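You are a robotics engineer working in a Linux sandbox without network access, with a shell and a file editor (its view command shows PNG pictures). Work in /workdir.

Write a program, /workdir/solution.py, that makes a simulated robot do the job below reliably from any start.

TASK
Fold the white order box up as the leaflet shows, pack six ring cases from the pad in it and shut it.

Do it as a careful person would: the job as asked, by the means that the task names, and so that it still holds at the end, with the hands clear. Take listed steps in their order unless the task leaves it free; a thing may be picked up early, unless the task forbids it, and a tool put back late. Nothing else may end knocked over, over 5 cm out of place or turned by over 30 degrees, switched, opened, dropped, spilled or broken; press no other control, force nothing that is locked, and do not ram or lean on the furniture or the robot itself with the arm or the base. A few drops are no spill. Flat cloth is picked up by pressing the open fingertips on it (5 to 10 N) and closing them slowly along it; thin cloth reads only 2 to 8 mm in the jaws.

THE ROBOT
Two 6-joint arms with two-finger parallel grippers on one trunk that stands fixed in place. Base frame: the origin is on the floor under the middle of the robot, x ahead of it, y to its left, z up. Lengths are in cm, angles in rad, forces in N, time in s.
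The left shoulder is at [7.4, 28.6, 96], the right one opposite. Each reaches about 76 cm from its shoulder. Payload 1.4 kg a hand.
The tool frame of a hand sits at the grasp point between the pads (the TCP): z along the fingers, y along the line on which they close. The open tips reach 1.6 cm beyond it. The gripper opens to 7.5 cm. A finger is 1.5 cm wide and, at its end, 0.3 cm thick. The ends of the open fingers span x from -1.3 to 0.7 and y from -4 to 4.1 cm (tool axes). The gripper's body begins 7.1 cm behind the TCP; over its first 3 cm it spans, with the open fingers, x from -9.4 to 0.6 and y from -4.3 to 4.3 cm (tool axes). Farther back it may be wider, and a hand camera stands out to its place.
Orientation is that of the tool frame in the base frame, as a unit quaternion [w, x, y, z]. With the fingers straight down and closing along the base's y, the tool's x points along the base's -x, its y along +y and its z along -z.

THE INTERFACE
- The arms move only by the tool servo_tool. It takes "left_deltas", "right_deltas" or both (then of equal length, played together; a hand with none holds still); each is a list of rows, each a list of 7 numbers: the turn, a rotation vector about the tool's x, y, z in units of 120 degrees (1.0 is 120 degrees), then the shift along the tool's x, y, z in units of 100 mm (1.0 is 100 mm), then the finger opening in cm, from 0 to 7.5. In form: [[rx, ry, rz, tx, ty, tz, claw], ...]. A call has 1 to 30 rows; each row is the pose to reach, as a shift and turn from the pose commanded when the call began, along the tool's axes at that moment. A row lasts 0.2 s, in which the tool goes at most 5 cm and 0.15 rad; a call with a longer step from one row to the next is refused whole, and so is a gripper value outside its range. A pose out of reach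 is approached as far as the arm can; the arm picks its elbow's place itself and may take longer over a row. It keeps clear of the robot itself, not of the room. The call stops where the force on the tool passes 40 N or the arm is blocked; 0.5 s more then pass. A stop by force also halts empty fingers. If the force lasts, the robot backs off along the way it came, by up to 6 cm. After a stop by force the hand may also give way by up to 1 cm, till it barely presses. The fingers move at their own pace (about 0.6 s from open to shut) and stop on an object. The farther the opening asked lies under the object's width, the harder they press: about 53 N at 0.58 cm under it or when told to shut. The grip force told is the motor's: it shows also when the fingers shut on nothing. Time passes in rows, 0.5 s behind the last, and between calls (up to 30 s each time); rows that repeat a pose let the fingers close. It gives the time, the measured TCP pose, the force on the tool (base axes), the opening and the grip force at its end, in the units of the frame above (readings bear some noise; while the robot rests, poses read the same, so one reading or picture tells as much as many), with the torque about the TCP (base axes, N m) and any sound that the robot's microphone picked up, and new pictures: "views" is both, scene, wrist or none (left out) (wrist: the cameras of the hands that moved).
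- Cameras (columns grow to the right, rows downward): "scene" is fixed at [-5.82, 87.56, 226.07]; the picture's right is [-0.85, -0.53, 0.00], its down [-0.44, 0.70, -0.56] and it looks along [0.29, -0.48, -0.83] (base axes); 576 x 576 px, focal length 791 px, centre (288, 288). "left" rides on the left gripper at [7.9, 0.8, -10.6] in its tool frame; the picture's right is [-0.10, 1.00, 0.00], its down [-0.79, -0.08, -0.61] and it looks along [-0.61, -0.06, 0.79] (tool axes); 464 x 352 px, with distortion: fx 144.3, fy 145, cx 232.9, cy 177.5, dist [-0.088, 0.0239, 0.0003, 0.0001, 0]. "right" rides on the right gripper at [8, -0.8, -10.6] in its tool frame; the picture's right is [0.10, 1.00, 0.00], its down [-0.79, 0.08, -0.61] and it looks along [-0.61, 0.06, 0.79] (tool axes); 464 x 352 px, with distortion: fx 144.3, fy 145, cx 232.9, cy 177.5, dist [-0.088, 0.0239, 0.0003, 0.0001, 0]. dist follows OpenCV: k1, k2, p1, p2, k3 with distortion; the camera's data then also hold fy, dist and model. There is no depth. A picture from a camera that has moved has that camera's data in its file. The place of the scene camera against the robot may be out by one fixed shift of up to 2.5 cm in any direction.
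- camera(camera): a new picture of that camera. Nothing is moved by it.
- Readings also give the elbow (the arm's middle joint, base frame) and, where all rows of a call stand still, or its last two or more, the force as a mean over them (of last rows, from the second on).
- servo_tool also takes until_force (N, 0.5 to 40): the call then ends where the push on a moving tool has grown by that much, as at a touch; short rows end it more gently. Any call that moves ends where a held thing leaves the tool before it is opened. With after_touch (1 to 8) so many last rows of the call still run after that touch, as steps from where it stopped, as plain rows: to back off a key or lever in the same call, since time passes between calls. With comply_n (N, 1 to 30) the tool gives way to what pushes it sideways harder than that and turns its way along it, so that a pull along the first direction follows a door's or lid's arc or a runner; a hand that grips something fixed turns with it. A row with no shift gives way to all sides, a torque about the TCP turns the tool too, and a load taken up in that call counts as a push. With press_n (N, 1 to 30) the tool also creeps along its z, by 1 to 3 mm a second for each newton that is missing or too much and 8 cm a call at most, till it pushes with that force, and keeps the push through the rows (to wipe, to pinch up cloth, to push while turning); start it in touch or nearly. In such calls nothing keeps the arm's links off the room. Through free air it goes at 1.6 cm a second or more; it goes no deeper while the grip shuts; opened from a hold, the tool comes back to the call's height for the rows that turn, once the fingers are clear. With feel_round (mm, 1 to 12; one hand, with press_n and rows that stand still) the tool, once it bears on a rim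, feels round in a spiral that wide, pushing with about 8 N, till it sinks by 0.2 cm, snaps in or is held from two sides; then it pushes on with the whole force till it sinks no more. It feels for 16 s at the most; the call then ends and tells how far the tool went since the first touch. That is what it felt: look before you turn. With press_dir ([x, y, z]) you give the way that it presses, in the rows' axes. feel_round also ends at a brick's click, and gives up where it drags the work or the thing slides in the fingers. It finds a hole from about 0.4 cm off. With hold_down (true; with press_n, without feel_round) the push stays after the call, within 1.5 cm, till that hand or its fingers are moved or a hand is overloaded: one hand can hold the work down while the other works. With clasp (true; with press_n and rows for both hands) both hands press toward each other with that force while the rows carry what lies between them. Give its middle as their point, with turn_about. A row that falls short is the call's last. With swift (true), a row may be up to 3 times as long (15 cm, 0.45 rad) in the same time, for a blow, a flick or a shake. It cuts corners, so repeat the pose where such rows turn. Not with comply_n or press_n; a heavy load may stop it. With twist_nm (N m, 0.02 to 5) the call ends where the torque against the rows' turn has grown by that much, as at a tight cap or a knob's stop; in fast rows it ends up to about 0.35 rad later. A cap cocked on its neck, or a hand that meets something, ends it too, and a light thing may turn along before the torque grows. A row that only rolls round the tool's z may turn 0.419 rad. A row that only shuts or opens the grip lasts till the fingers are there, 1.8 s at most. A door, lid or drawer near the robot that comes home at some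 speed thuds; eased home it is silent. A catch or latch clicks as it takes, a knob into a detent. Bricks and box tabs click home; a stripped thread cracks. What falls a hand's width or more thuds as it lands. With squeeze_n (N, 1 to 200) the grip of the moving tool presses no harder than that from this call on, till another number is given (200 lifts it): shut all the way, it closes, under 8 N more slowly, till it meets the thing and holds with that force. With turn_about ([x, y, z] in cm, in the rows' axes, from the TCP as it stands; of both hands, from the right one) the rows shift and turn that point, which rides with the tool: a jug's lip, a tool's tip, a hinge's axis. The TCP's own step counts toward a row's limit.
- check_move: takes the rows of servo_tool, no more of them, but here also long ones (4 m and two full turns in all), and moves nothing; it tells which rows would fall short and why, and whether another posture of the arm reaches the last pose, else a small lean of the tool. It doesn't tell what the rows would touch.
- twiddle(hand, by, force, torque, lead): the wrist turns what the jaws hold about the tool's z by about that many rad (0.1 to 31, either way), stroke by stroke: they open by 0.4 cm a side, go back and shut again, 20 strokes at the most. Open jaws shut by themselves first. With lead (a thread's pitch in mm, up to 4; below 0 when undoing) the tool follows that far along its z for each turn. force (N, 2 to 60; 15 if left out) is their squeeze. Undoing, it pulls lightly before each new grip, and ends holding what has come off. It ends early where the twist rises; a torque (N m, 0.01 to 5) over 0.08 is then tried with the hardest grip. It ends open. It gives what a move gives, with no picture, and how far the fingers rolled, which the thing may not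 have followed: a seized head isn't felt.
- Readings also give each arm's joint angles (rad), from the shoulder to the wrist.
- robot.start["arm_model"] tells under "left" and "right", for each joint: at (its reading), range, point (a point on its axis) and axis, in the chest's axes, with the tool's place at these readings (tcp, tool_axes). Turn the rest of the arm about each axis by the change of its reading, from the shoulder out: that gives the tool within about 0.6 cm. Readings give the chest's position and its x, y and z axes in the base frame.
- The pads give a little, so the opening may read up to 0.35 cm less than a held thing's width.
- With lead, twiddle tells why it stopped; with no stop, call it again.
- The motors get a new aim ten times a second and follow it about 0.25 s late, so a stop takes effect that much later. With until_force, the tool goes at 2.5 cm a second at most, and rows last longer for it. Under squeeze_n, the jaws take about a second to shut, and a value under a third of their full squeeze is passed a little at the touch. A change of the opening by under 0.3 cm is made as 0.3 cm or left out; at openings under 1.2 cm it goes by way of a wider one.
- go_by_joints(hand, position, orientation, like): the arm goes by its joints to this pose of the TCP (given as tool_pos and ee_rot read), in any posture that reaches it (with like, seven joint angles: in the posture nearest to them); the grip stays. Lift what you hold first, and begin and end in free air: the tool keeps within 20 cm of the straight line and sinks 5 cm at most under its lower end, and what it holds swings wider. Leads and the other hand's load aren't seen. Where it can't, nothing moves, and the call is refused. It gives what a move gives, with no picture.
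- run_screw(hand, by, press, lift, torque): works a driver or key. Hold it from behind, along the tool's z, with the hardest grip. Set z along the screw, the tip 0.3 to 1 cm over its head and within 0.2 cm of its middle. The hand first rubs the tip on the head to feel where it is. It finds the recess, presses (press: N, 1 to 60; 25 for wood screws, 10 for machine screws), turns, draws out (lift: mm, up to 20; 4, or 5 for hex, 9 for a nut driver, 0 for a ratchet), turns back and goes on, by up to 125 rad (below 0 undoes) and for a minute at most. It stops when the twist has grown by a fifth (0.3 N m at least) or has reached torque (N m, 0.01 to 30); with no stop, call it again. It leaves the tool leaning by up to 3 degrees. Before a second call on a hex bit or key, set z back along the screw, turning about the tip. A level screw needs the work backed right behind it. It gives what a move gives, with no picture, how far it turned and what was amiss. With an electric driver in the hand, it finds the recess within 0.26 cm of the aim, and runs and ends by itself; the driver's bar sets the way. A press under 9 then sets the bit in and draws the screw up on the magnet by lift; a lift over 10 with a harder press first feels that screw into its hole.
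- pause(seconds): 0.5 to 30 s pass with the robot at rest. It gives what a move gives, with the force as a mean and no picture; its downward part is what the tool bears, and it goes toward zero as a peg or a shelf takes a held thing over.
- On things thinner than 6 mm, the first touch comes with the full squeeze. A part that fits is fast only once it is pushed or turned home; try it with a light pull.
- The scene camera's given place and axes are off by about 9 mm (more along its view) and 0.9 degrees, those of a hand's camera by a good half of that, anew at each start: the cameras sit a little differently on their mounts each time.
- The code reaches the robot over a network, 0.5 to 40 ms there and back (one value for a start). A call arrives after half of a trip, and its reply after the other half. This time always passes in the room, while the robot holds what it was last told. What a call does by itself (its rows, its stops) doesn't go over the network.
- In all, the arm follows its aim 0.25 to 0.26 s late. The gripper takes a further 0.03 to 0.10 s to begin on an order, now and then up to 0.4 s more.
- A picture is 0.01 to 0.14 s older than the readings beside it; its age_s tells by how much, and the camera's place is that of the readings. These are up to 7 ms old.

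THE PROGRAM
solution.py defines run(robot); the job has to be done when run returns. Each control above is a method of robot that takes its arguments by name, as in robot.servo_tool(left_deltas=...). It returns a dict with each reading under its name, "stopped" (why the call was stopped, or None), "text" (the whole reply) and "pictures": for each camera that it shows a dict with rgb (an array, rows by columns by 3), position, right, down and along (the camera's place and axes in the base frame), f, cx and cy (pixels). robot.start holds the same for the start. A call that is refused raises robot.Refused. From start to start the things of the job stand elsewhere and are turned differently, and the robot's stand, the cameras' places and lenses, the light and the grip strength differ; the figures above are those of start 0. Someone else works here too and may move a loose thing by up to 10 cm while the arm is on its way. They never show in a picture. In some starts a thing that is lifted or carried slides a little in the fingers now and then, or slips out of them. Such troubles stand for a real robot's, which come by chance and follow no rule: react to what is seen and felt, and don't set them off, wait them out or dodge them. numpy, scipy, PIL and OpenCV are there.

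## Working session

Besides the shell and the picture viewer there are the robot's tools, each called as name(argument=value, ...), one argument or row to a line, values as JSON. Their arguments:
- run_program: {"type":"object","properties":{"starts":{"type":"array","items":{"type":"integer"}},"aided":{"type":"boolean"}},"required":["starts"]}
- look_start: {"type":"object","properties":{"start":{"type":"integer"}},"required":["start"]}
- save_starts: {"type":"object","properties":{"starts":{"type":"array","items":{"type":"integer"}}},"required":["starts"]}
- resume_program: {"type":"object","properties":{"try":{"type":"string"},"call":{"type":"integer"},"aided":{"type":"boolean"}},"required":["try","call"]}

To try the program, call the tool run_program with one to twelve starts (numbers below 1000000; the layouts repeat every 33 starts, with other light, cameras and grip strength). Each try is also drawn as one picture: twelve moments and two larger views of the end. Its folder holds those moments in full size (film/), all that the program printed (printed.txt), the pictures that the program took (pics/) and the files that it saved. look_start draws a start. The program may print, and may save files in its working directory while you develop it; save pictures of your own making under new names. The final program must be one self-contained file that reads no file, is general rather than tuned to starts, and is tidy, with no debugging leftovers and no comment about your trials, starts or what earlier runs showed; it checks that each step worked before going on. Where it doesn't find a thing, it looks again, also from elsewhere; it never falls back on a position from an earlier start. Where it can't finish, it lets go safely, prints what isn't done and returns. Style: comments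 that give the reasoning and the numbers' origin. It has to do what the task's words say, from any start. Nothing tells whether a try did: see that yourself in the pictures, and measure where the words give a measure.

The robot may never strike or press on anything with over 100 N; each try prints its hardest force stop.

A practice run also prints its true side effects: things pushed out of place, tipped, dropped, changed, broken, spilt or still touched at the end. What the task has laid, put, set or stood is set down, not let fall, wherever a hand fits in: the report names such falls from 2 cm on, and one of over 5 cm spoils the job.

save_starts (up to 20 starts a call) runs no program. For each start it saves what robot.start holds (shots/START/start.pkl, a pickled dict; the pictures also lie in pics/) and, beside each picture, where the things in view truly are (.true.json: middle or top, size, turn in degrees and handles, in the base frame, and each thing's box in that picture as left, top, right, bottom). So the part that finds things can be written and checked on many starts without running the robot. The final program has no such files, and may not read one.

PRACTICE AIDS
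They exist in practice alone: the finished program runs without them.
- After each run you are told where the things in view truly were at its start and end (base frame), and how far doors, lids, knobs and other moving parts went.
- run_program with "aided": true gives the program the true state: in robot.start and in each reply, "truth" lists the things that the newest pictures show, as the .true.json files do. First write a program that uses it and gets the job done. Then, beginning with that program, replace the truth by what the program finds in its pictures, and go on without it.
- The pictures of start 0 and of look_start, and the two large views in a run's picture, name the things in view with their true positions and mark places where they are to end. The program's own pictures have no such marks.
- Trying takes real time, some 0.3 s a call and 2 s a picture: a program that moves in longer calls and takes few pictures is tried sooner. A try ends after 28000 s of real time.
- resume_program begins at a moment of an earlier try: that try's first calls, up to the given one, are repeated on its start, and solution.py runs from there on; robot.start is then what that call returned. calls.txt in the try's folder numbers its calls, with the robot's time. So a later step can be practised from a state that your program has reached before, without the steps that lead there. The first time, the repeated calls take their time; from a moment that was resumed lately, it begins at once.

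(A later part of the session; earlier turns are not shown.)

View /workdir/tmp/a.png

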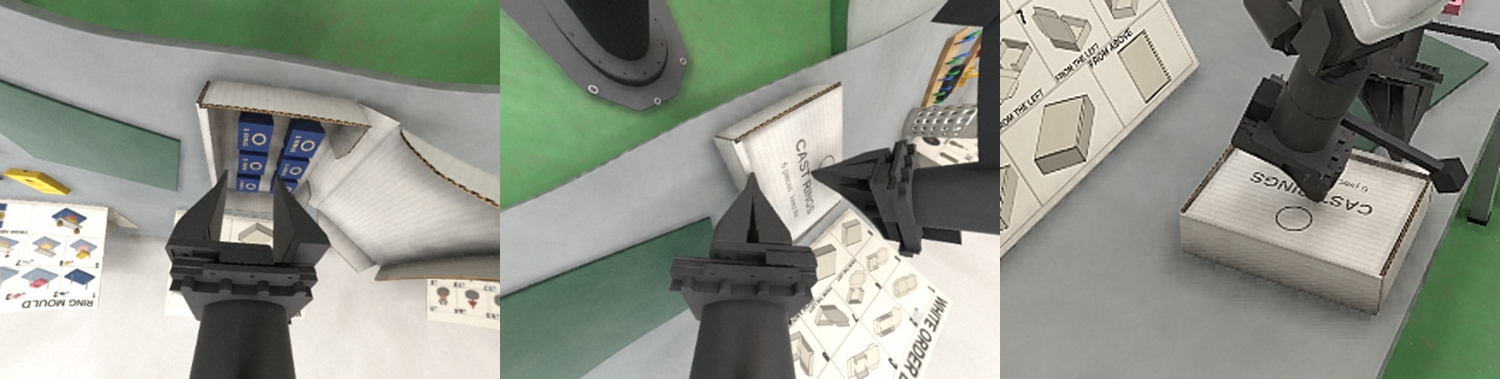

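```bash
cd /workdir; wc -l src/*.py dev.py
```

```text
  244 src/a_core.py
   88 src/b_model.py
  132 src/c_vis.py
  176 src/d_crease.py
   63 src/e_survey.py
  164 src/f_tray.py
  110 src/g_lid.py
   43 src/h_pack.py
  102 dev.py
 1122 total
```

```bash
cd /workdir; cat src/a_core.py src/b_model.py
```

```text
"""Fold the white order box, pack six ring cases in it and shut it.

Lengths are in cm, forces in N and angles in degrees, except joint angles and rotation vectors (rad).
"""
import re
from itertools import product

import cv2
import numpy as np
from scipy.optimize import least_squares
from scipy.spatial.transform import Rotation

TABLE = 75.0                                    # height of the table's top
UP = np.array([0.0, 0.0, 1.0])
TIP = np.array([-0.3, 0.0, 1.6])                # middle between the fingers' ends, in tool axes
OPEN = 7.5


class Trouble(Exception):
    """A step that did not work and cannot be made good."""


class OutOfReach(Trouble):
    """A pose that the arm cannot take."""


def sin(degrees):
    return np.sin(np.radians(degrees))


def cos(degrees):
    return np.cos(np.radians(degrees))


def unit(v):
    return np.asarray(v, float) / np.linalg.norm(v)


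def turn(vector):
    return Rotation.from_rotvec(vector).as_matrix()


def turn_of(R):
    return Rotation.from_matrix(R).as_rotvec()


def yawed(degrees):
    return turn(np.radians(degrees) * UP)


def wrapped(degrees):
    return (degrees + 180) % 360 - 180


def tool_axes(along, closing):
    """Orientation with the fingers pointing `along` and closing as nearly along `closing` as they can."""
    z = unit(along)
    y = unit(closing - z * (z @ closing))
    return np.column_stack([np.cross(y, z), y, z])


# ---------------------------------------------------------------------------------------------- arms

class Arm:
    """Closed-form model of one arm (lengths from robot.start["arm_model"]) and its calibration.

    A waypoint is an array of the six joint angles, as the motors read them, and the finger opening.
    """
    LOW = np.array([-2.583, -1.536, 0.45, -1.536, 0.035, -2.059])     # the elbow is kept off full stretch
    HIGH = np.array([3.019, 2.059, 3.054, 1.536, 3.107, 2.059])
    STIFFNESS = np.array([7500, 7500, 7500, 1000, 1000, 1000.0])      # N cm per rad, measured by pressing
    UPPER, FORE, BEND = 26.4, 25.23, 0.2402

    def __init__(self, name, start):
        self.name = name
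        self.side = 1 if name == 'right' else -1
        self.root = np.array([6.0, -30.0 * self.side, 96.0])
        self.offsets = np.zeros(6)              # true joint angles less the readings
        self.shift = np.zeros(3)                # true place of the arm less the nominal one
        self.mount = np.zeros(6)                # turn and shift of the camera on its mount, in tool axes
        self.read(start)
        self.sent = np.r_[self.q, min(OPEN, self.width)]      # the waypoint that the robot aims at
        self.lost = False                       # whether a stop has left that aim in doubt

    def read(self, reply):
        self.q = np.delete(reply[self.name + '_joint angles'], 2)     # the third reading is a dummy
        self.width = reply[self.name + '_gripper_width']
        self.grip = reply[self.name + '_grasp_force']
        self.force = np.array(reply[self.name + '_ft_force'])
        w, x, y, z = reply[self.name + '_ee_rot']
        self.reading = np.array(reply[self.name + '_tool_pos']), Rotation.from_quat([x, y, z, w]).as_matrix()

    def forward(self, q):
        """Nominal TCP position, tool axes and Jacobian at joint angles q."""
        azimuth = self.side * q[0]
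        out = np.array([np.cos(azimuth), np.sin(azimuth), 0])
        across = np.cross(UP, out)

        def link(angle):
            return out * np.sin(angle) + UP * np.cos(angle)

        shoulder = self.root + 2 * out
        elbow = shoulder + self.UPPER * link(q[1])
        wrist = elbow + self.FORE * link(q[1] + q[2] - self.BEND)
        stem = link(q[1] + q[2] + q[3])
        centre = wrist + 7.4 * stem
        x0 = np.cross(across, stem)
        swing = self.side * (np.pi / 2 - q[4])
        z = stem * np.cos(swing) + across * np.sin(swing)
        x = x0 * np.cos(self.side * q[5]) + np.cross(z, x0) * np.sin(self.side * q[5])
        p = centre + 4.4 * x + 16.64 * z
        axes = np.array([self.side * UP, across, across, across, self.side * x0, self.side * z])
        points = np.array([self.root, shoulder, elbow, wrist, centre, centre])
        return p, np.column_stack([x, np.cross(z, x), z]), np.c_[np.cross(axes, p - points), axes].T

    def inverse(self, p, R):
        """Nominal joint angles for a TCP pose; NaN where the pose is too far."""
        centre = p - 4.4 * R[:, 0] - 16.64 * R[:, 2] - self.root
        azimuth = np.arctan2(centre[1], centre[0])
        out = np.array([np.cos(azimuth), np.sin(azimuth), 0])
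        across = np.cross(UP, out)
        z = R[:, 2]
        pitch = np.arctan2(z @ out, z[2]) % (2 * np.pi)
        stem = out * np.sin(pitch) + UP * np.cos(pitch)
        wrist = centre - 7.4 * stem
        r, h = wrist @ out - 2, wrist[2]
        c = (r * r + h * h - self.UPPER ** 2 - self.FORE ** 2) / (2 * self.UPPER * self.FORE)
        if abs(c) > 1:
            return np.full(6, np.nan)
        fold = np.arccos(c)
        raised = np.arctan2(r, h) - np.arctan2(self.FORE * np.sin(fold), self.UPPER + self.FORE * c)
        x0 = np.cross(across, stem)
        return np.array([self.side * azimuth, raised, fold + self.BEND, pitch - raised - fold - self.BEND,
                         np.pi / 2 - self.side * np.arcsin(np.clip(z @ across, -1, 1)),
                         self.side * np.arctan2(R[:, 0] @ np.cross(z, x0), R[:, 0] @ x0)])

    def slack(self, waypoint):
        """How far (rad) a waypoint keeps off the joints' limits; below 0 it is out of reach."""
        q = waypoint[:6]
        return -1.0 if np.isnan(q).any() else min((q - self.LOW).min(), (self.HIGH - q).min())

    def tip(self, q=None):
        """True middle between the fingers' ends, and true tool axes."""
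        p, R, _ = self.forward((self.q if q is None else q[:6]) + self.offsets)
        return p + self.shift + R @ TIP, R

    def aim(self, tip, R, opening, push=None, at=None):
        """Waypoint that truly puts the fingers' ends at `tip`, pushing with the force `push` at the point `at`.

        The joints are springs, so a force is made by commanding each joint past its place by torque / stiffness.
        """
        p = tip - R @ TIP
        q = self.inverse(p - self.shift, R)
        if push is not None and not np.isnan(q).any():
            lever = (tip if at is None else at) - p
            q = q + self.forward(q)[2].T @ np.r_[push, np.cross(lever, push)] / self.STIFFNESS
        return np.r_[q - self.offsets, opening]


class Rig:
    """The robot: plays waypoints on one arm or both and keeps the readings."""

    def __init__(self, robot):
        self.robot = robot
        self.left, self.right = self.arms = [Arm(name, robot.start) for name in ('left', 'right')]
        self.reply = robot.start

    def take(self, reply):
        self.reply = reply
        for arm in self.arms:
            arm.read(reply)
        return reply

    @staticmethod
    def rows_between(arm, a, b):
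        """Rows needed from waypoint a to b: a row may go 5 cm and 0.15 rad."""
        steps = np.linspace(a[:6], b[:6], 5)
        poses = [arm.forward(q)[:2] for q in steps]
        pace = max(max(np.linalg.norm(p1 - p0) / 4.6, np.linalg.norm(turn_of(R0.T @ R1)) / 0.14)
                   for (p0, R0), (p1, R1) in zip(poses, poses[1:]))
        return max(1, int(np.ceil(4 * pace)))

    @staticmethod
    def rows(arm, way):
        """Waypoints as the robot takes them: turns and shifts from its present aim, in the tool's axes."""
        p0, R0, _ = arm.forward(arm.sent)
        poses = [arm.forward(w) for w in way]
        return {arm.name + '_deltas': [[*(turn_of(R0.T @ R) / np.radians(120)).tolist(), *(R0.T @ (p - p0) / 10).tolist(),
                                        float(np.clip(w[6], 0, OPEN))] for w, (p, R, _) in zip(way, poses)]}

    def clear(self, arm, way, slack=0.03):
        """Whether an arm can take these waypoints without meeting its limits, the trunk or the other arm."""
        if min(map(arm.slack, way)) < slack:
            return False
        some = list(np.linspace(arm.sent, way[0], 4)[1:-1]) + [way[i] for i in np.linspace(0, len(way) - 1, 12).astype(int)]
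        return 'fall short' not in self.robot.check_move(**self.rows(arm, some))['text']

    def steps(self, arm, way):
        return [w for a, b in zip([arm.sent, *way], way) for w in np.linspace(a, b, self.rows_between(arm, a, b) + 1)[1:]]

    def move(self, arm, *way, **options):
        """Take an arm through waypoints. True if it got to the end."""
        if min(map(arm.slack, way)) < -0.03:
            raise OutOfReach(f'the {arm.name} hand cannot reach')
        steps, slides = self.steps(arm, way), 0
        while steps:
            part, steps = steps[:30], steps[30:]
            reply = self.take(self.robot.servo_tool(**self.rows(arm, part), **options))
            arm.sent = part[-1]
            if reply['stopped'] or 'out of reach' in reply['text']:
                log('   STOP', why(self))
                self.after_stop(arm)
                slides += 1
                if 'left the tool' not in str(reply['stopped']) or slides > 4:
                    return False
                # Card that slides between the fingers ends a call as if it were lost. Here it is meant to slide.
                row = int(re.search(r'stopped in row (\d+)', reply['text'])[1])
                steps = self.steps(arm, part[row - 1:] + steps)
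        return True

    def after_stop(self, arm):
        """After a stop both arms aim at about where they are. The other one may have been pressing, and does so again."""
        other = self.left if arm is self.right else self.right
        aim = other.sent
        for each in self.arms:
            each.sent, each.lost = np.r_[each.q, each.sent[6]], True
        if abs(aim - other.sent).max() > 0.05:
            self.take(self.robot.servo_tool(**self.rows(other, self.steps(other, [aim]))))
            other.sent = aim

    def fly(self, arm, *way):
        """A move that ends in free air. Rows are relative, so an aim that is in doubt is set anew there."""
        self.move(arm, *way)
        if arm.lost or abs(arm.q - way[-1][:6]).max() > 0.05:
            p, R, _ = arm.forward(way[-1])
            x, y, z, w = Rotation.from_matrix(R).as_quat()
            before = arm.q - way[-1][:6]
            self.take(self.robot.go_by_joints(hand=arm.name, position=p.tolist(), orientation=[w, x, y, z],
                                              like=np.insert(way[-1][:6], 2, 0).tolist()))
            log('   resync', arm.name, before.round(3), (arm.q - way[-1][:6]).round(3), self.reply['t'])
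            arm.sent, arm.lost = np.r_[way[-1][:6], arm.sent[6]], False

    def picture(self, name):
        return self.robot.camera(camera=name)['pictures'][name]


# ----------------------------------------------------------------------------------------------- box
# Box axes: origin on the table under the middle of the floor panel, Y toward the lid, z up. The left side is at -X.
# The blank's outline and creases were measured in rectified pictures of it.

CARD = 0.3
SIDE_X, EAR_Y, FRONT_Y, TOP_Y, INNER_Y, INNER_END = 10.15, 7.82, -8.16, -13.05, -13.75, -18.55
BACK_Y, LID_Y, FLAP_Y, FLAP_END, WING_X = 8.16, 12.96, 28.35, 32.35, 9.76
SIDE_WIDTH, WING_WIDTH = 4.93, 4.14


def mirrored(points):
    return [(-x, y) for x, y in points][::-1]


def box_panels():
    """name: (parent, a point of its crease, the crease's axis, outline), all as the blank lies flat."""
    def both(points):
        return points + mirrored(points)

    table = {
        'floor': (None, (0, 0), (1, 0), both([(SIDE_X, FRONT_Y), (SIDE_X, BACK_Y)])),
        'front wall': ('floor', (0, FRONT_Y), (-1, 0), both([(10.3, TOP_Y), (10.3, FRONT_Y)])),
        'wall top': ('front wall', (0, TOP_Y), (-1, 0), both([(9.9, INNER_Y), (9.9, TOP_Y)])),
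        'inner wall': ('wall top', (0, INNER_Y), (-1, 0), both(
            [(3.85, INNER_END), (3.95, -18.85), (7.2, -18.85), (7.3, INNER_END), (9.6, INNER_END), (9.9, INNER_Y)])),
        'back wall': ('floor', (0, BACK_Y), (1, 0), both([(10.2, BACK_Y), (10.2, LID_Y)])),
        'lid': ('back wall', (0, LID_Y), (1, 0), both([(WING_X, LID_Y), (WING_X, FLAP_Y)])),
        'lid flap': ('lid', (0, FLAP_Y), (1, 0), both([(9.22, FLAP_Y), (8.1, FLAP_END)])),
    }
    edge = SIDE_X + SIDE_WIDTH
    for hand, s in (('left', -1), ('right', 1)):
        mine = list if s > 0 else mirrored
        side = hand + ' side'
        table[side] = ('floor', (s * SIDE_X, 0), (0, -s),
                       mine([(SIDE_X, -EAR_Y), (edge, -EAR_Y), (edge, EAR_Y), (SIDE_X, EAR_Y)]))
        table[hand + ' front ear'] = (side, (0, -EAR_Y), (-1, 0), mine(
            [(10.55, -14.0), (13.95, -14.0), (14.9, -12.0), (14.9, -EAR_Y), (10.55, -EAR_Y)]))
        table[hand + ' back ear'] = (side, (0, EAR_Y), (1, 0), mine(
            [(10.55, EAR_Y), (14.9, EAR_Y), (14.9, 11.4), (13.95, 13.35), (10.55, 13.35)]))
        table[hand + ' lid wing'] = ('lid', (s * WING_X, 0), (0, -s), mine(
            [(WING_X, 13.6), (11.2, 14.2), (12.2, 15.3), (13.9, 18.2), (13.9, 26.0), (WING_X, 27.6)]))
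    return {name: (parent, np.array([*point, CARD / 2]), np.array([*axis, 0.0]), np.array(outline, float))
            for name, (parent, point, axis, outline) in table.items()}


PANELS = box_panels()


class Box:
    """Where the box is and how far each crease is folded."""

    def __init__(self, x, y, yaw, angles=None):
        self.x, self.y, self.yaw = x, y, yaw
        self.angles = dict.fromkeys(PANELS, 0.0) | (angles or {})

    @property
    def axes(self):
        return yawed(self.yaw)

    def at(self, X, Y, z=0.0):
        """A point given in box axes, in the base frame."""
        return self.axes @ [X, Y, z] + [self.x, self.y, TABLE]

    def local(self, point):
        return (point - np.array([self.x, self.y, TABLE])) @ self.axes

    def folded(self, angles):
        """The same box with some creases at other angles."""
        return Box(self.x, self.y, self.yaw, self.angles | angles)

    def panel_poses(self):
        """For each panel, the turn and shift that take its flat coordinates to the base frame."""
        poses = {'floor': (self.axes, self.at(0, 0))}
        for name, (parent, point, axis, _) in PANELS.items():
            if parent:
                R, (Rp, tp) = turn(axis * np.radians(self.angles[name])), poses[parent]
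                poses[name] = Rp @ R, Rp @ (point - R @ point) + tp
        return poses


def within(outline, xy):
    """Which of the points xy lie inside a polygon."""
    x, y = xy[:, :1], xy[:, 1:2]
    a, b = outline, np.roll(outline, -1, 0)
    crossing = (b[:, 0] - a[:, 0]) * (y - a[:, 1]) / (b[:, 1] - a[:, 1] + 1e-12) + a[:, 0]
    return (((a[:, 1] > y) != (b[:, 1] > y)) & (x < crossing)).sum(1) % 2 == 1
```

```bash
cd /workdir; cat src/d_crease.py src/f_tray.py
```

```text
# ------------------------------------------------------------------------------------------- creases

INNER, MIDDLE, OUTER = 1, 0, -1
DOWN = np.diag([-1.0, 1.0, -1.0])               # fingers down, the camera on the robot's side
CAMERA, CAMERA_AXIS = np.array([7.9, 0, -10.6]), np.array([-0.61, 0, 0.79])       # in tool axes

# name: middle of the crease, the way out along the flat panel, the panel's width
LEVEL_CREASES = {
    'left side': ((-SIDE_X, 0), (-1, 0), SIDE_WIDTH), 'right side': ((SIDE_X, 0), (1, 0), SIDE_WIDTH),
    'left lid wing': ((-WING_X, 22), (-1, 0), WING_WIDTH), 'right lid wing': ((WING_X, 22), (1, 0), WING_WIDTH),
    'lid flap': ((0, FLAP_Y), (0, 1), FLAP_END - FLAP_Y),
    'inner wall': ((0, INNER_Y), (0, -1), INNER_Y - INNER_END),
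    'front wall': ((0, FRONT_Y), (0, -1), FRONT_Y - INNER_END)}


class Crease:
    """Poses of a hand in the upright plane across a level crease.

    u runs from the crease out along the flat panel, z up from the table. The fingers close in that plane.
    A positive lean lifts the outer finger: the hand's body leans in over the box.
    """

    def __init__(self, arm, box, name, flip, along=0.0, slant=0.0):
        self.arm, self.box, self.name, self.flip, self.along, self.slant = arm, box, name, flip, along, slant
        self.middle, self.way_out, self.width = LEVEL_CREASES[name]

    @property
    def out(self):
        return self.box.axes @ [*self.way_out, 0]

    @property
    def origin(self):
        return self.box.at(*self.middle) + self.along * np.cross(UP, self.out)

    @property
    def angle(self):
        return self.box.angles[self.name]

    def pose(self, u, z, lean, gap, finger=INNER, press=0.0, on=None, inward=0.0):
        """Waypoint with the end of `finger` at (u, z), pushing down and inward through the finger `on`."""
        out = self.out
        closing = out * cos(lean) + UP * sin(lean)
        R = tool_axes(out * sin(lean) - UP * cos(lean), self.flip * closing) @ turn([0, -np.radians(self.slant), 0])
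        middle = self.origin + out * u + UP * z + closing * finger * gap / 2
        at = middle - closing * (finger if on is None else on) * (gap + CARD) / 2
        return self.arm.aim(middle, R, gap, -press * UP - inward * out, at)

    def now(self):
        """u and z of the inner finger's end, and the lean, as read."""
        middle, R = self.arm.tip()
        closing = self.flip * R[:, 1]
        inner = middle - closing * self.arm.width / 2 - self.origin
        return inner @ self.out, inner[2], np.degrees(np.arcsin(closing[2]))

    def hover(self):
        return self.pose(1, 9, 0, OPEN, MIDDLE)

    def most_lean(self, limit=40):
        """How far the hand can lean in over this crease; below 0 if it cannot work here at all."""
        if min(map(self.arm.slack, (self.hover(), self.pose(0, CARD, -1, 6, press=21, inward=3)))) < 0.02:
            return -1
        for lean in range(2, limit + 1, 2):
            if min(self.arm.slack(self.pose(-3.5 * sin(lean), 3.5 * cos(lean), lean, 0, press=4)),
                   self.arm.slack(self.pose(0, CARD, lean, 4.5, press=21))) < 0.02:
                return lean - 2
        return limit


def best_crease(arm, box, name):
    """The place along a crease, and the way round for the hand, that leave the arm the most freedom."""
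    # A finger widens to 10 cm on one side. Between standing ears or wings the hand keeps to the other side.
    if name == 'lid flap' or 'side' in name and box.angles[name.replace('side', 'back ear')] > 30:
        shifts = (3.5,)
    else:
        shifts = (-5, 0, 5) if 'side' in name else (-2, 0, 2)
    flips = (int(np.sign(LEVEL_CREASES[name][0][0])),) if 'wing' in name else (1, -1)     # away from the flap
    options = [Crease(arm, box, name, flip, flip * shift) for flip in flips for shift in shifts]
    return max(options, key=lambda c: c.most_lean(58) + 10 * min(arm.slack(c.hover()), 0.3) - 0.1 * abs(c.along))


def lift(rig, c, lean=2.5, press=21.0):
    """Start a flat panel: pinch it between its edge and a fingertip pressed on it, and tip it up.

    The pinch is only as hard as the pressed fingertip's friction, hence the firm press and the push inward.
    """
    edge = c.width * cos(c.angle)
    wide, tight, top = edge + 1.2, edge - 0.5, c.most_lean(50)

    def astride(z, gap, share=0.0):
        tilt = lean - np.degrees(np.arcsin(CARD / gap))       # one finger stands on the card, one beside it
        return c.pose(edge + 0.9 - (wide - gap) / 2, z, tilt, gap, OUTER, share * press, 0.3, 3 * (share > 0))

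    if rig.move(c.arm, *[astride(z, wide) for z in (2.5, 1.5, 1.5, 0.7, 0.1)],
                *[astride(0, wide, share) for share in (0.35, 0.7, 1, 1)], *[astride(0, tight, 1)] * 3):
        u, _, tilt = c.now()
        log('  lift g', c.arm.grip, u, tilt, c.arm.width)
        hold = edge - c.arm.width               # from the crease to the inner finger

        def raised(angle, gap, force):
            return c.pose(u + hold * (cos(angle) - 1) - CARD / 2 * sin(angle),
                          hold * sin(angle) + CARD / 2 * (1 + cos(angle)), angle + tilt, gap, press=force)

        rig.move(c.arm, *[raised(a, tight, press) for a in [*np.arange(1, top, 7), *[top] * 4]],
                 raised(top, tight + 1, press / 3), c.pose(u - 0.5, 1.2, top / 2, OPEN))
    rig.fly(c.arm, c.pose(-1.5, 2.5, 0, OPEN), c.hover())


def clamp(rig, c, bite=3.6):
    """Close the fingers on a raised panel so that it stands up between them. Gives the fingers' height."""
    L, angle = c.width, min(c.angle, 90)
    edge, bite = L * cos(angle), min(L * sin(angle), L - 1.3, bite)
    middle = max(edge - 2.95, 0.5 * edge)       # the outer finger comes down 0.8 cm or more outside the edge
    if angle < 35:                              # a low edge needs the fingers right down on the table
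        way = [c.pose(middle, z, -3, OPEN, MIDDLE) for z in (4, 1.5, 0.8, 0.2)]
        way += [c.pose(middle, CARD / 2, -3, OPEN, MIDDLE, press) for press in (3.5, 7, 10)]
        way += [c.pose(edge - gap, CARD, -2.3, gap, press=10, on=0.3) for gap in (6, 5)]
    else:
        low = max(0.6, L * sin(angle) - bite)
        way = [c.pose(middle, low + z, 0, OPEN, MIDDLE) for z in (4.4, 2, 0.5, 0)]
        way += [c.pose(edge + CARD / 2, low, 0, gap, OUTER) for gap in (6, 5)]
    for gap in (4.4, 3.8, 3.2, 2.6, 2.1, 1.7, 1.3, 0.9, 0.6, 0.3):
        # The edge stays where it met the outer pad, so the hand rises as the panel does.
        up = max(angle, np.degrees(np.arctan2(bite + CARD, gap - CARD)))
        way += [c.pose(L * cos(up) + CARD / 2, max(0, L * sin(up) - bite), 0, gap, OUTER, 5 * (angle < 35), INNER)]
    way += [c.pose(0, L - bite + 0.6 * (angle < 35), 0, 0)] * 3 + [c.pose(0, L - bite, 0, 0)]
    rig.move(c.arm, *way) or rig.move(c.arm, *way[-6:])
    return L - bite


def unclamp(rig, c, height):
    """Let the panel spring back between the opening fingers, following it so that it doesn't shove the box."""
    way = []
    for angle in np.linspace(90, max(c.angle, 48), 5):
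        gap = CARD + max(0, c.width * sin(angle) - height) * cos(angle) / sin(angle)
        way += [c.pose(c.width * cos(angle) + CARD / 2, height, 0, gap, OUTER)]
    edge = c.width * cos(angle)
    rig.fly(c.arm, *way, *[c.pose(edge + u, height, 0, gap, OUTER) for u, gap in ((0.6, 4), (1.2, 6), (1.2, 6))], c.hover())


def overbend(rig, c):
    """Fold a raised panel right over onto the card, since a crease springs back to 0.57 of its angle.

    The jaws lean it in as far as the wrist allows. Then they open a little and the outer fingertip presses it
    down, steeply enough for friction to keep the box in place. The same way leads back.
    """
    height, most = clamp(rig, c, 1.5 if 'side' in c.name else 1.2), c.most_lean(54)
    leaning = [c.pose(-height * sin(a), height * cos(a), a, 0, press=a / 15) for a in np.linspace(0, most, 8)]
    trace(rig, c, leaning, 8)
    u, z, lean = c.now()
    r = min(z / cos(lean), height)              # from the crease to the fingertips, as the panel truly sits
    hinge = u + r * sin(lean)
    log('  r', r, 'hinge', hinge)

    def at(angle, lean, force):
        gap = 0 if angle <= 90 + lean else CARD + 0.2 + (c.width - r) * sin(angle - 90 - lean)
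        return c.pose(hinge + r * cos(angle), CARD / 2 + r * sin(angle), lean, gap, OUTER, force, inward=force / 10)

    way = [at(90 + most, most, 7), at(90 + most, most, 9), at(100 + most, most, 10), at(158, most, 11)]
    flat = at(170, most, 12)
    trace(rig, c, way + [flat] * 8 + way[::-1] + leaning[::-1], 3)
    c.box.angles[c.name] = 92
    unclamp(rig, c, height)


def carry(rig, c, x, y, yaw):
    """Take the box by a side wall and slide it to a new place."""
    height, box = clamp(rig, c), c.box
    start, change = np.array([box.x, box.y, box.yaw]), np.array([x - box.x, y - box.y, wrapped(yaw - box.yaw)])
    way = []
    for share in np.r_[np.linspace(0, 1, 3 + int(max(abs(change * [1, 1, 0.4])))), 1, 1]:
        box.x, box.y, box.yaw = start + share * change
        way += [c.pose(0, height + 0.6, 0, 0)]  # raised a little, the card drags less
    rig.move(c.arm, *way)
    unclamp(rig, c, height)


# ---------------------------------------------------------------------------------------------- tray

# Points on the four edges of the wedge that the shut fingers form, from TIP in tool axes.
WEDGE = np.array([[x, y * (0.3 + 0.27 * h), -h] for h in np.arange(0, 5, 0.1) for x in (0.8, -0.6 - 1.1 * h)
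                  for y in (1, -1)])


def hand_axes(box, over_x, over_y, plate):
    """Fingers down, the body leaning over toward the box's +X and +Y, the broad side toward the azimuth `plate`."""
    along = -box.axes @ [np.tan(np.radians(over_x)), np.tan(np.radians(over_y)), 1]
    return tool_axes(along, np.cross(box.axes @ [cos(plate), sin(plate), 0], along))


def touch_from_behind(box, name, spot, R):
    """Where the shut fingers' end is when they touch a panel's outside at `spot` or at its rim.

    Also gives the place of the touch, in the flat blank, and the panel's normal.
    """
    face, t = box.panel_poses()[name]
    wedge = WEDGE @ R.T @ face + [*spot, 0]
    touching = max(wedge[within(PANELS[name][3], wedge)], key=lambda p: p[2])
    return face @ [*spot, -touching[2]] + t, touching, face[:, 2]


def first_clear(rig, arm, ways):
    for way in ways:
        if rig.clear(arm, way):
            return way
    raise OutOfReach(f'the {arm.name} hand cannot reach')


class Hold:
    """One hand's shut fingers press the card on the table while the other hand works."""

    def __init__(self, rig, arm, spot, orientations, way_of_push=-UP):
        def way(R):
            # The robot calls an arm blocked when it is some 11 cm short of its aim, so a soft posture presses less.
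            give = np.linalg.norm(arm.forward(arm.aim(spot, R, 0, way_of_push))[0] - arm.forward(arm.aim(spot, R, 0))[0])
            return ([arm.aim(spot + z * UP, R, 0) for z in (10, 6, 3, 1.5, 0.8, 0.3)] +
                    [arm.aim(spot, R, 0, f * way_of_push) for f in np.linspace(0, min(22, 9.3 / give), 6)])

        self.rig, self.arm, self.way = rig, arm, first_clear(rig, arm, map(way, orientations))

    def __enter__(self):
        self.rig.fly(self.arm, self.way[0])
        self.rig.move(self.arm, *self.way[1:])
        return self

    def __exit__(self, *trouble):
        self.rig.fly(self.arm, *self.way[-3::-2], self.way[0])


def hold_floor(rig, arm, box, off_middle=5):
    """Press the floor panel, at its front with the right hand or at its back with the left one."""
    s = -arm.side
    return Hold(rig, arm, box.at(-1, off_middle * s, CARD),
                (hand_axes(box, x, y * s, plate) for y in (20, 30, 40) for x in (-5, -15, -25, -35) for plate in (0, -40 * s)))


def fold_ear(rig, arm, box, name, top=150):
    """Push an ear round with the shut fingertips, far past square since it springs back.

    The hand leans out past the ear's end, to push low and far from the crease. A push on the top edge would
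    bend the side wall in past upright, and the ear's lower corner would jam on the floor.
    """
    side, _, _, outline = PANELS[name]
    start, standing, signs = box.angles[name], box.angles[side], np.sign(outline[0])
    spot = signs * [SIDE_X + 1.8, EAR_Y + 3.6]
    angles = np.r_[np.arange(start - 20, top, 8), [top] * 10, np.linspace(top, 0.6 * top - 15, 6)]
    sides = standing + np.interp(angles, [start, start + 20, 90, 150], [0, 8, 4, -6])

    def way(R):
        tips, pushes = [], []
        for angle, upright in zip(angles, sides):
            tip, touching, normal = touch_from_behind(box.folded({name: angle, side: upright}), name, spot, R)
            moment = np.interp(angle - start, [-1, 0, 20, 150], [0, 2, 6, 10])
            tips += [tip]
            pushes += [normal * moment / max(2.5, abs(touching[1]) - EAR_Y)]
        return ([arm.aim(tips[0] * [1, 1, 0] + (TABLE + z) * UP, R, 0) for z in (10, 6)] +
                [arm.aim(tip, R, 0, push) for tip, push in zip(tips, pushes)] +
                [arm.aim(tips[-1] * [1, 1, 0] + (TABLE + z) * UP, R, 0) for z in (6, 10)])

    s = signs[1]
    options = (product((-30, -40, -20, -50), (40, 30), (35, 60)) if signs[0] > 0 else
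               product((0, 10, -10), (40, 30, 20), (60, 90, 45)))
    first, *rest = first_clear(rig, arm, (way(hand_axes(box, x, y * s, plate * s)) for x, y, plate in options))
    rig.fly(arm, first)
    return trace2(rig, arm, box, rest, 3)


def front_way(rig, arm, box, poses, places):
    """Waypoints at the front wall, for the first of the hand's places and slants that has them all in reach."""
    for along, slant in places:
        c = Crease(arm, box, 'front wall', -1, along, slant)
        way = poses(c)
        if rig.clear(arm, way):
            log('front', along, slant)
            rig.fly(arm, way[0])
            return c, way[1:]
    raise OutOfReach('the front wall is out of reach')


def raise_front(rig, arm, box):
    """Lift the free edge of the front strip on the outer pad and carry it up to the ears."""
    def poses(c):
        L = c.width

        def at(u, z, press=0.0, inward=0.0):
            return c.pose(u, z, -35, 4, OUTER, press, None, inward)

        way = [at(L + 1.5, z) for z in (10, 5, 2.5, 1.2, 0.5, 0.3)] + [at(u, 0.3) for u in (L + 0.5, L - 0.5)]
        way += [at(r * cos(a), 0.3 + r * sin(a), -2 * cos(a), 1.5 + 1.5 * sin(a))
                for a, r in zip(np.linspace(0, 105, 16), np.linspace(L - 1.2, 8, 16))]
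        return way + [way[-1]] * 8 + [at(u, z) for u, z in ((0, 8), (2, 8), (4, 8), (6, 8), (8, 12))]

    c, way = front_way(rig, arm, box, poses, ((along, slant) for slant in range(0, 45, 5) for along in (0, -3)))
    return trace(rig, c, way, 30)


def roll_front(rig, arm, box):
    """Turn the inner wall over and down with the inner fingertip and pinch it to the front wall.

    The fingertip has to stay on the wall's face: were the wall's end to get onto the pad, it would jam there.
    The hand slants toward the robot to leave the other one room on the wall's top.
    """
    def poses(c):
        way = [c.pose(u, z, lean, gap, press=press, inward=inward) for u, z, lean, gap, press, inward in (
            (8, 11, -40, 5, 0, 0), (8, 7.5, -40, 5, 0, 0), (6, 7.6, -40, 5, 0, 0), (4, 8, -40, 5, 0, 1),
            (2, 8.5, -40, 5, 0, 2), (0.5, 8.9, -40, 5, 0, 3), (-0.6, 8.9, -40, 6, 0, 3), (-1.6, 8.7, -40, 6, 1, 3),
            (-2.4, 8.3, -38, 6, 2, 2.5), (-3, 7.7, -33, 5.6, 3, 2), (-3.3, 6.8, -26, 5, 4.5, 1),
            (-3.3, 5.8, -18, 4.6, 5.5, 0), (-3.1, 4.8, -10, 4, 6, 0), (-2.8, 3.8, -4, 3.5, 7, 0),
            *[(-2.6, 2.4, 0, 3.1, 9, 0)] * 3)]
        return way + [c.pose(0.3, 2, 0, gap, OUTER, press) for gap, press in
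                      ((2.6, 11), (2.2, 12), (1.8, 12), (1.8, 12), (1.8, 4), (1, 2), (1, 2))]

    c, way = front_way(rig, arm, box, poses, ((-7, 20), (-5, 20), (-4, 25), (-7, 30), (-3, 30), (-5, 35), (-3, 20)))
    trace(rig, c, way, 30)
    return c


def press_tabs(rig, arm, c):
    """Press on the pinched wall's top until its tabs click into the floor, which takes about 20 N."""
    box = c.box
    Y = FRONT_Y - c.now()[0] - 0.3              # the ridge is next to the pinching hand's inner finger

    def way(X, over_x, over_y):
        spot, R = box.at(X, Y, 5.4), hand_axes(box, over_x, over_y, 60)
        return ([arm.aim(spot + z * UP, R, 0) for z in (4, 2, 1, 0.3)] +
                [arm.aim(spot, R, 0, -f * UP) for f in (4, 10, 16, 21, 25, 28)])

    rig.fly(arm, arm.aim(box.at(7, 3, 11), hand_axes(box, 10, 10, 60), 0))
    down = first_clear(rig, arm, (way(X, 10, over_y) for over_y in (0, 10, 20) for X in (5, 7, 8.5)))
    rig.fly(arm, down[0])
    rig.move(arm, *down[1:])
    clicked = 'click' in rig.reply['text']
    rig.fly(arm, *down[-3::-2], down[0], arm.aim(box.at(7, 3, 12), hand_axes(box, 10, 10, 60), 0))
    return clicked


def let_go_front(rig, c):
    rig.fly(c.arm, *[c.pose(u, z, lean, gap, OUTER) for u, z, lean, gap in
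                     ((0.5, 2.5, 0, 2), (1, 3, 0, 3.5), (1.5, 5, -10, 6), (3, 9, -20, OPEN), (5, 13, -20, OPEN))])
```

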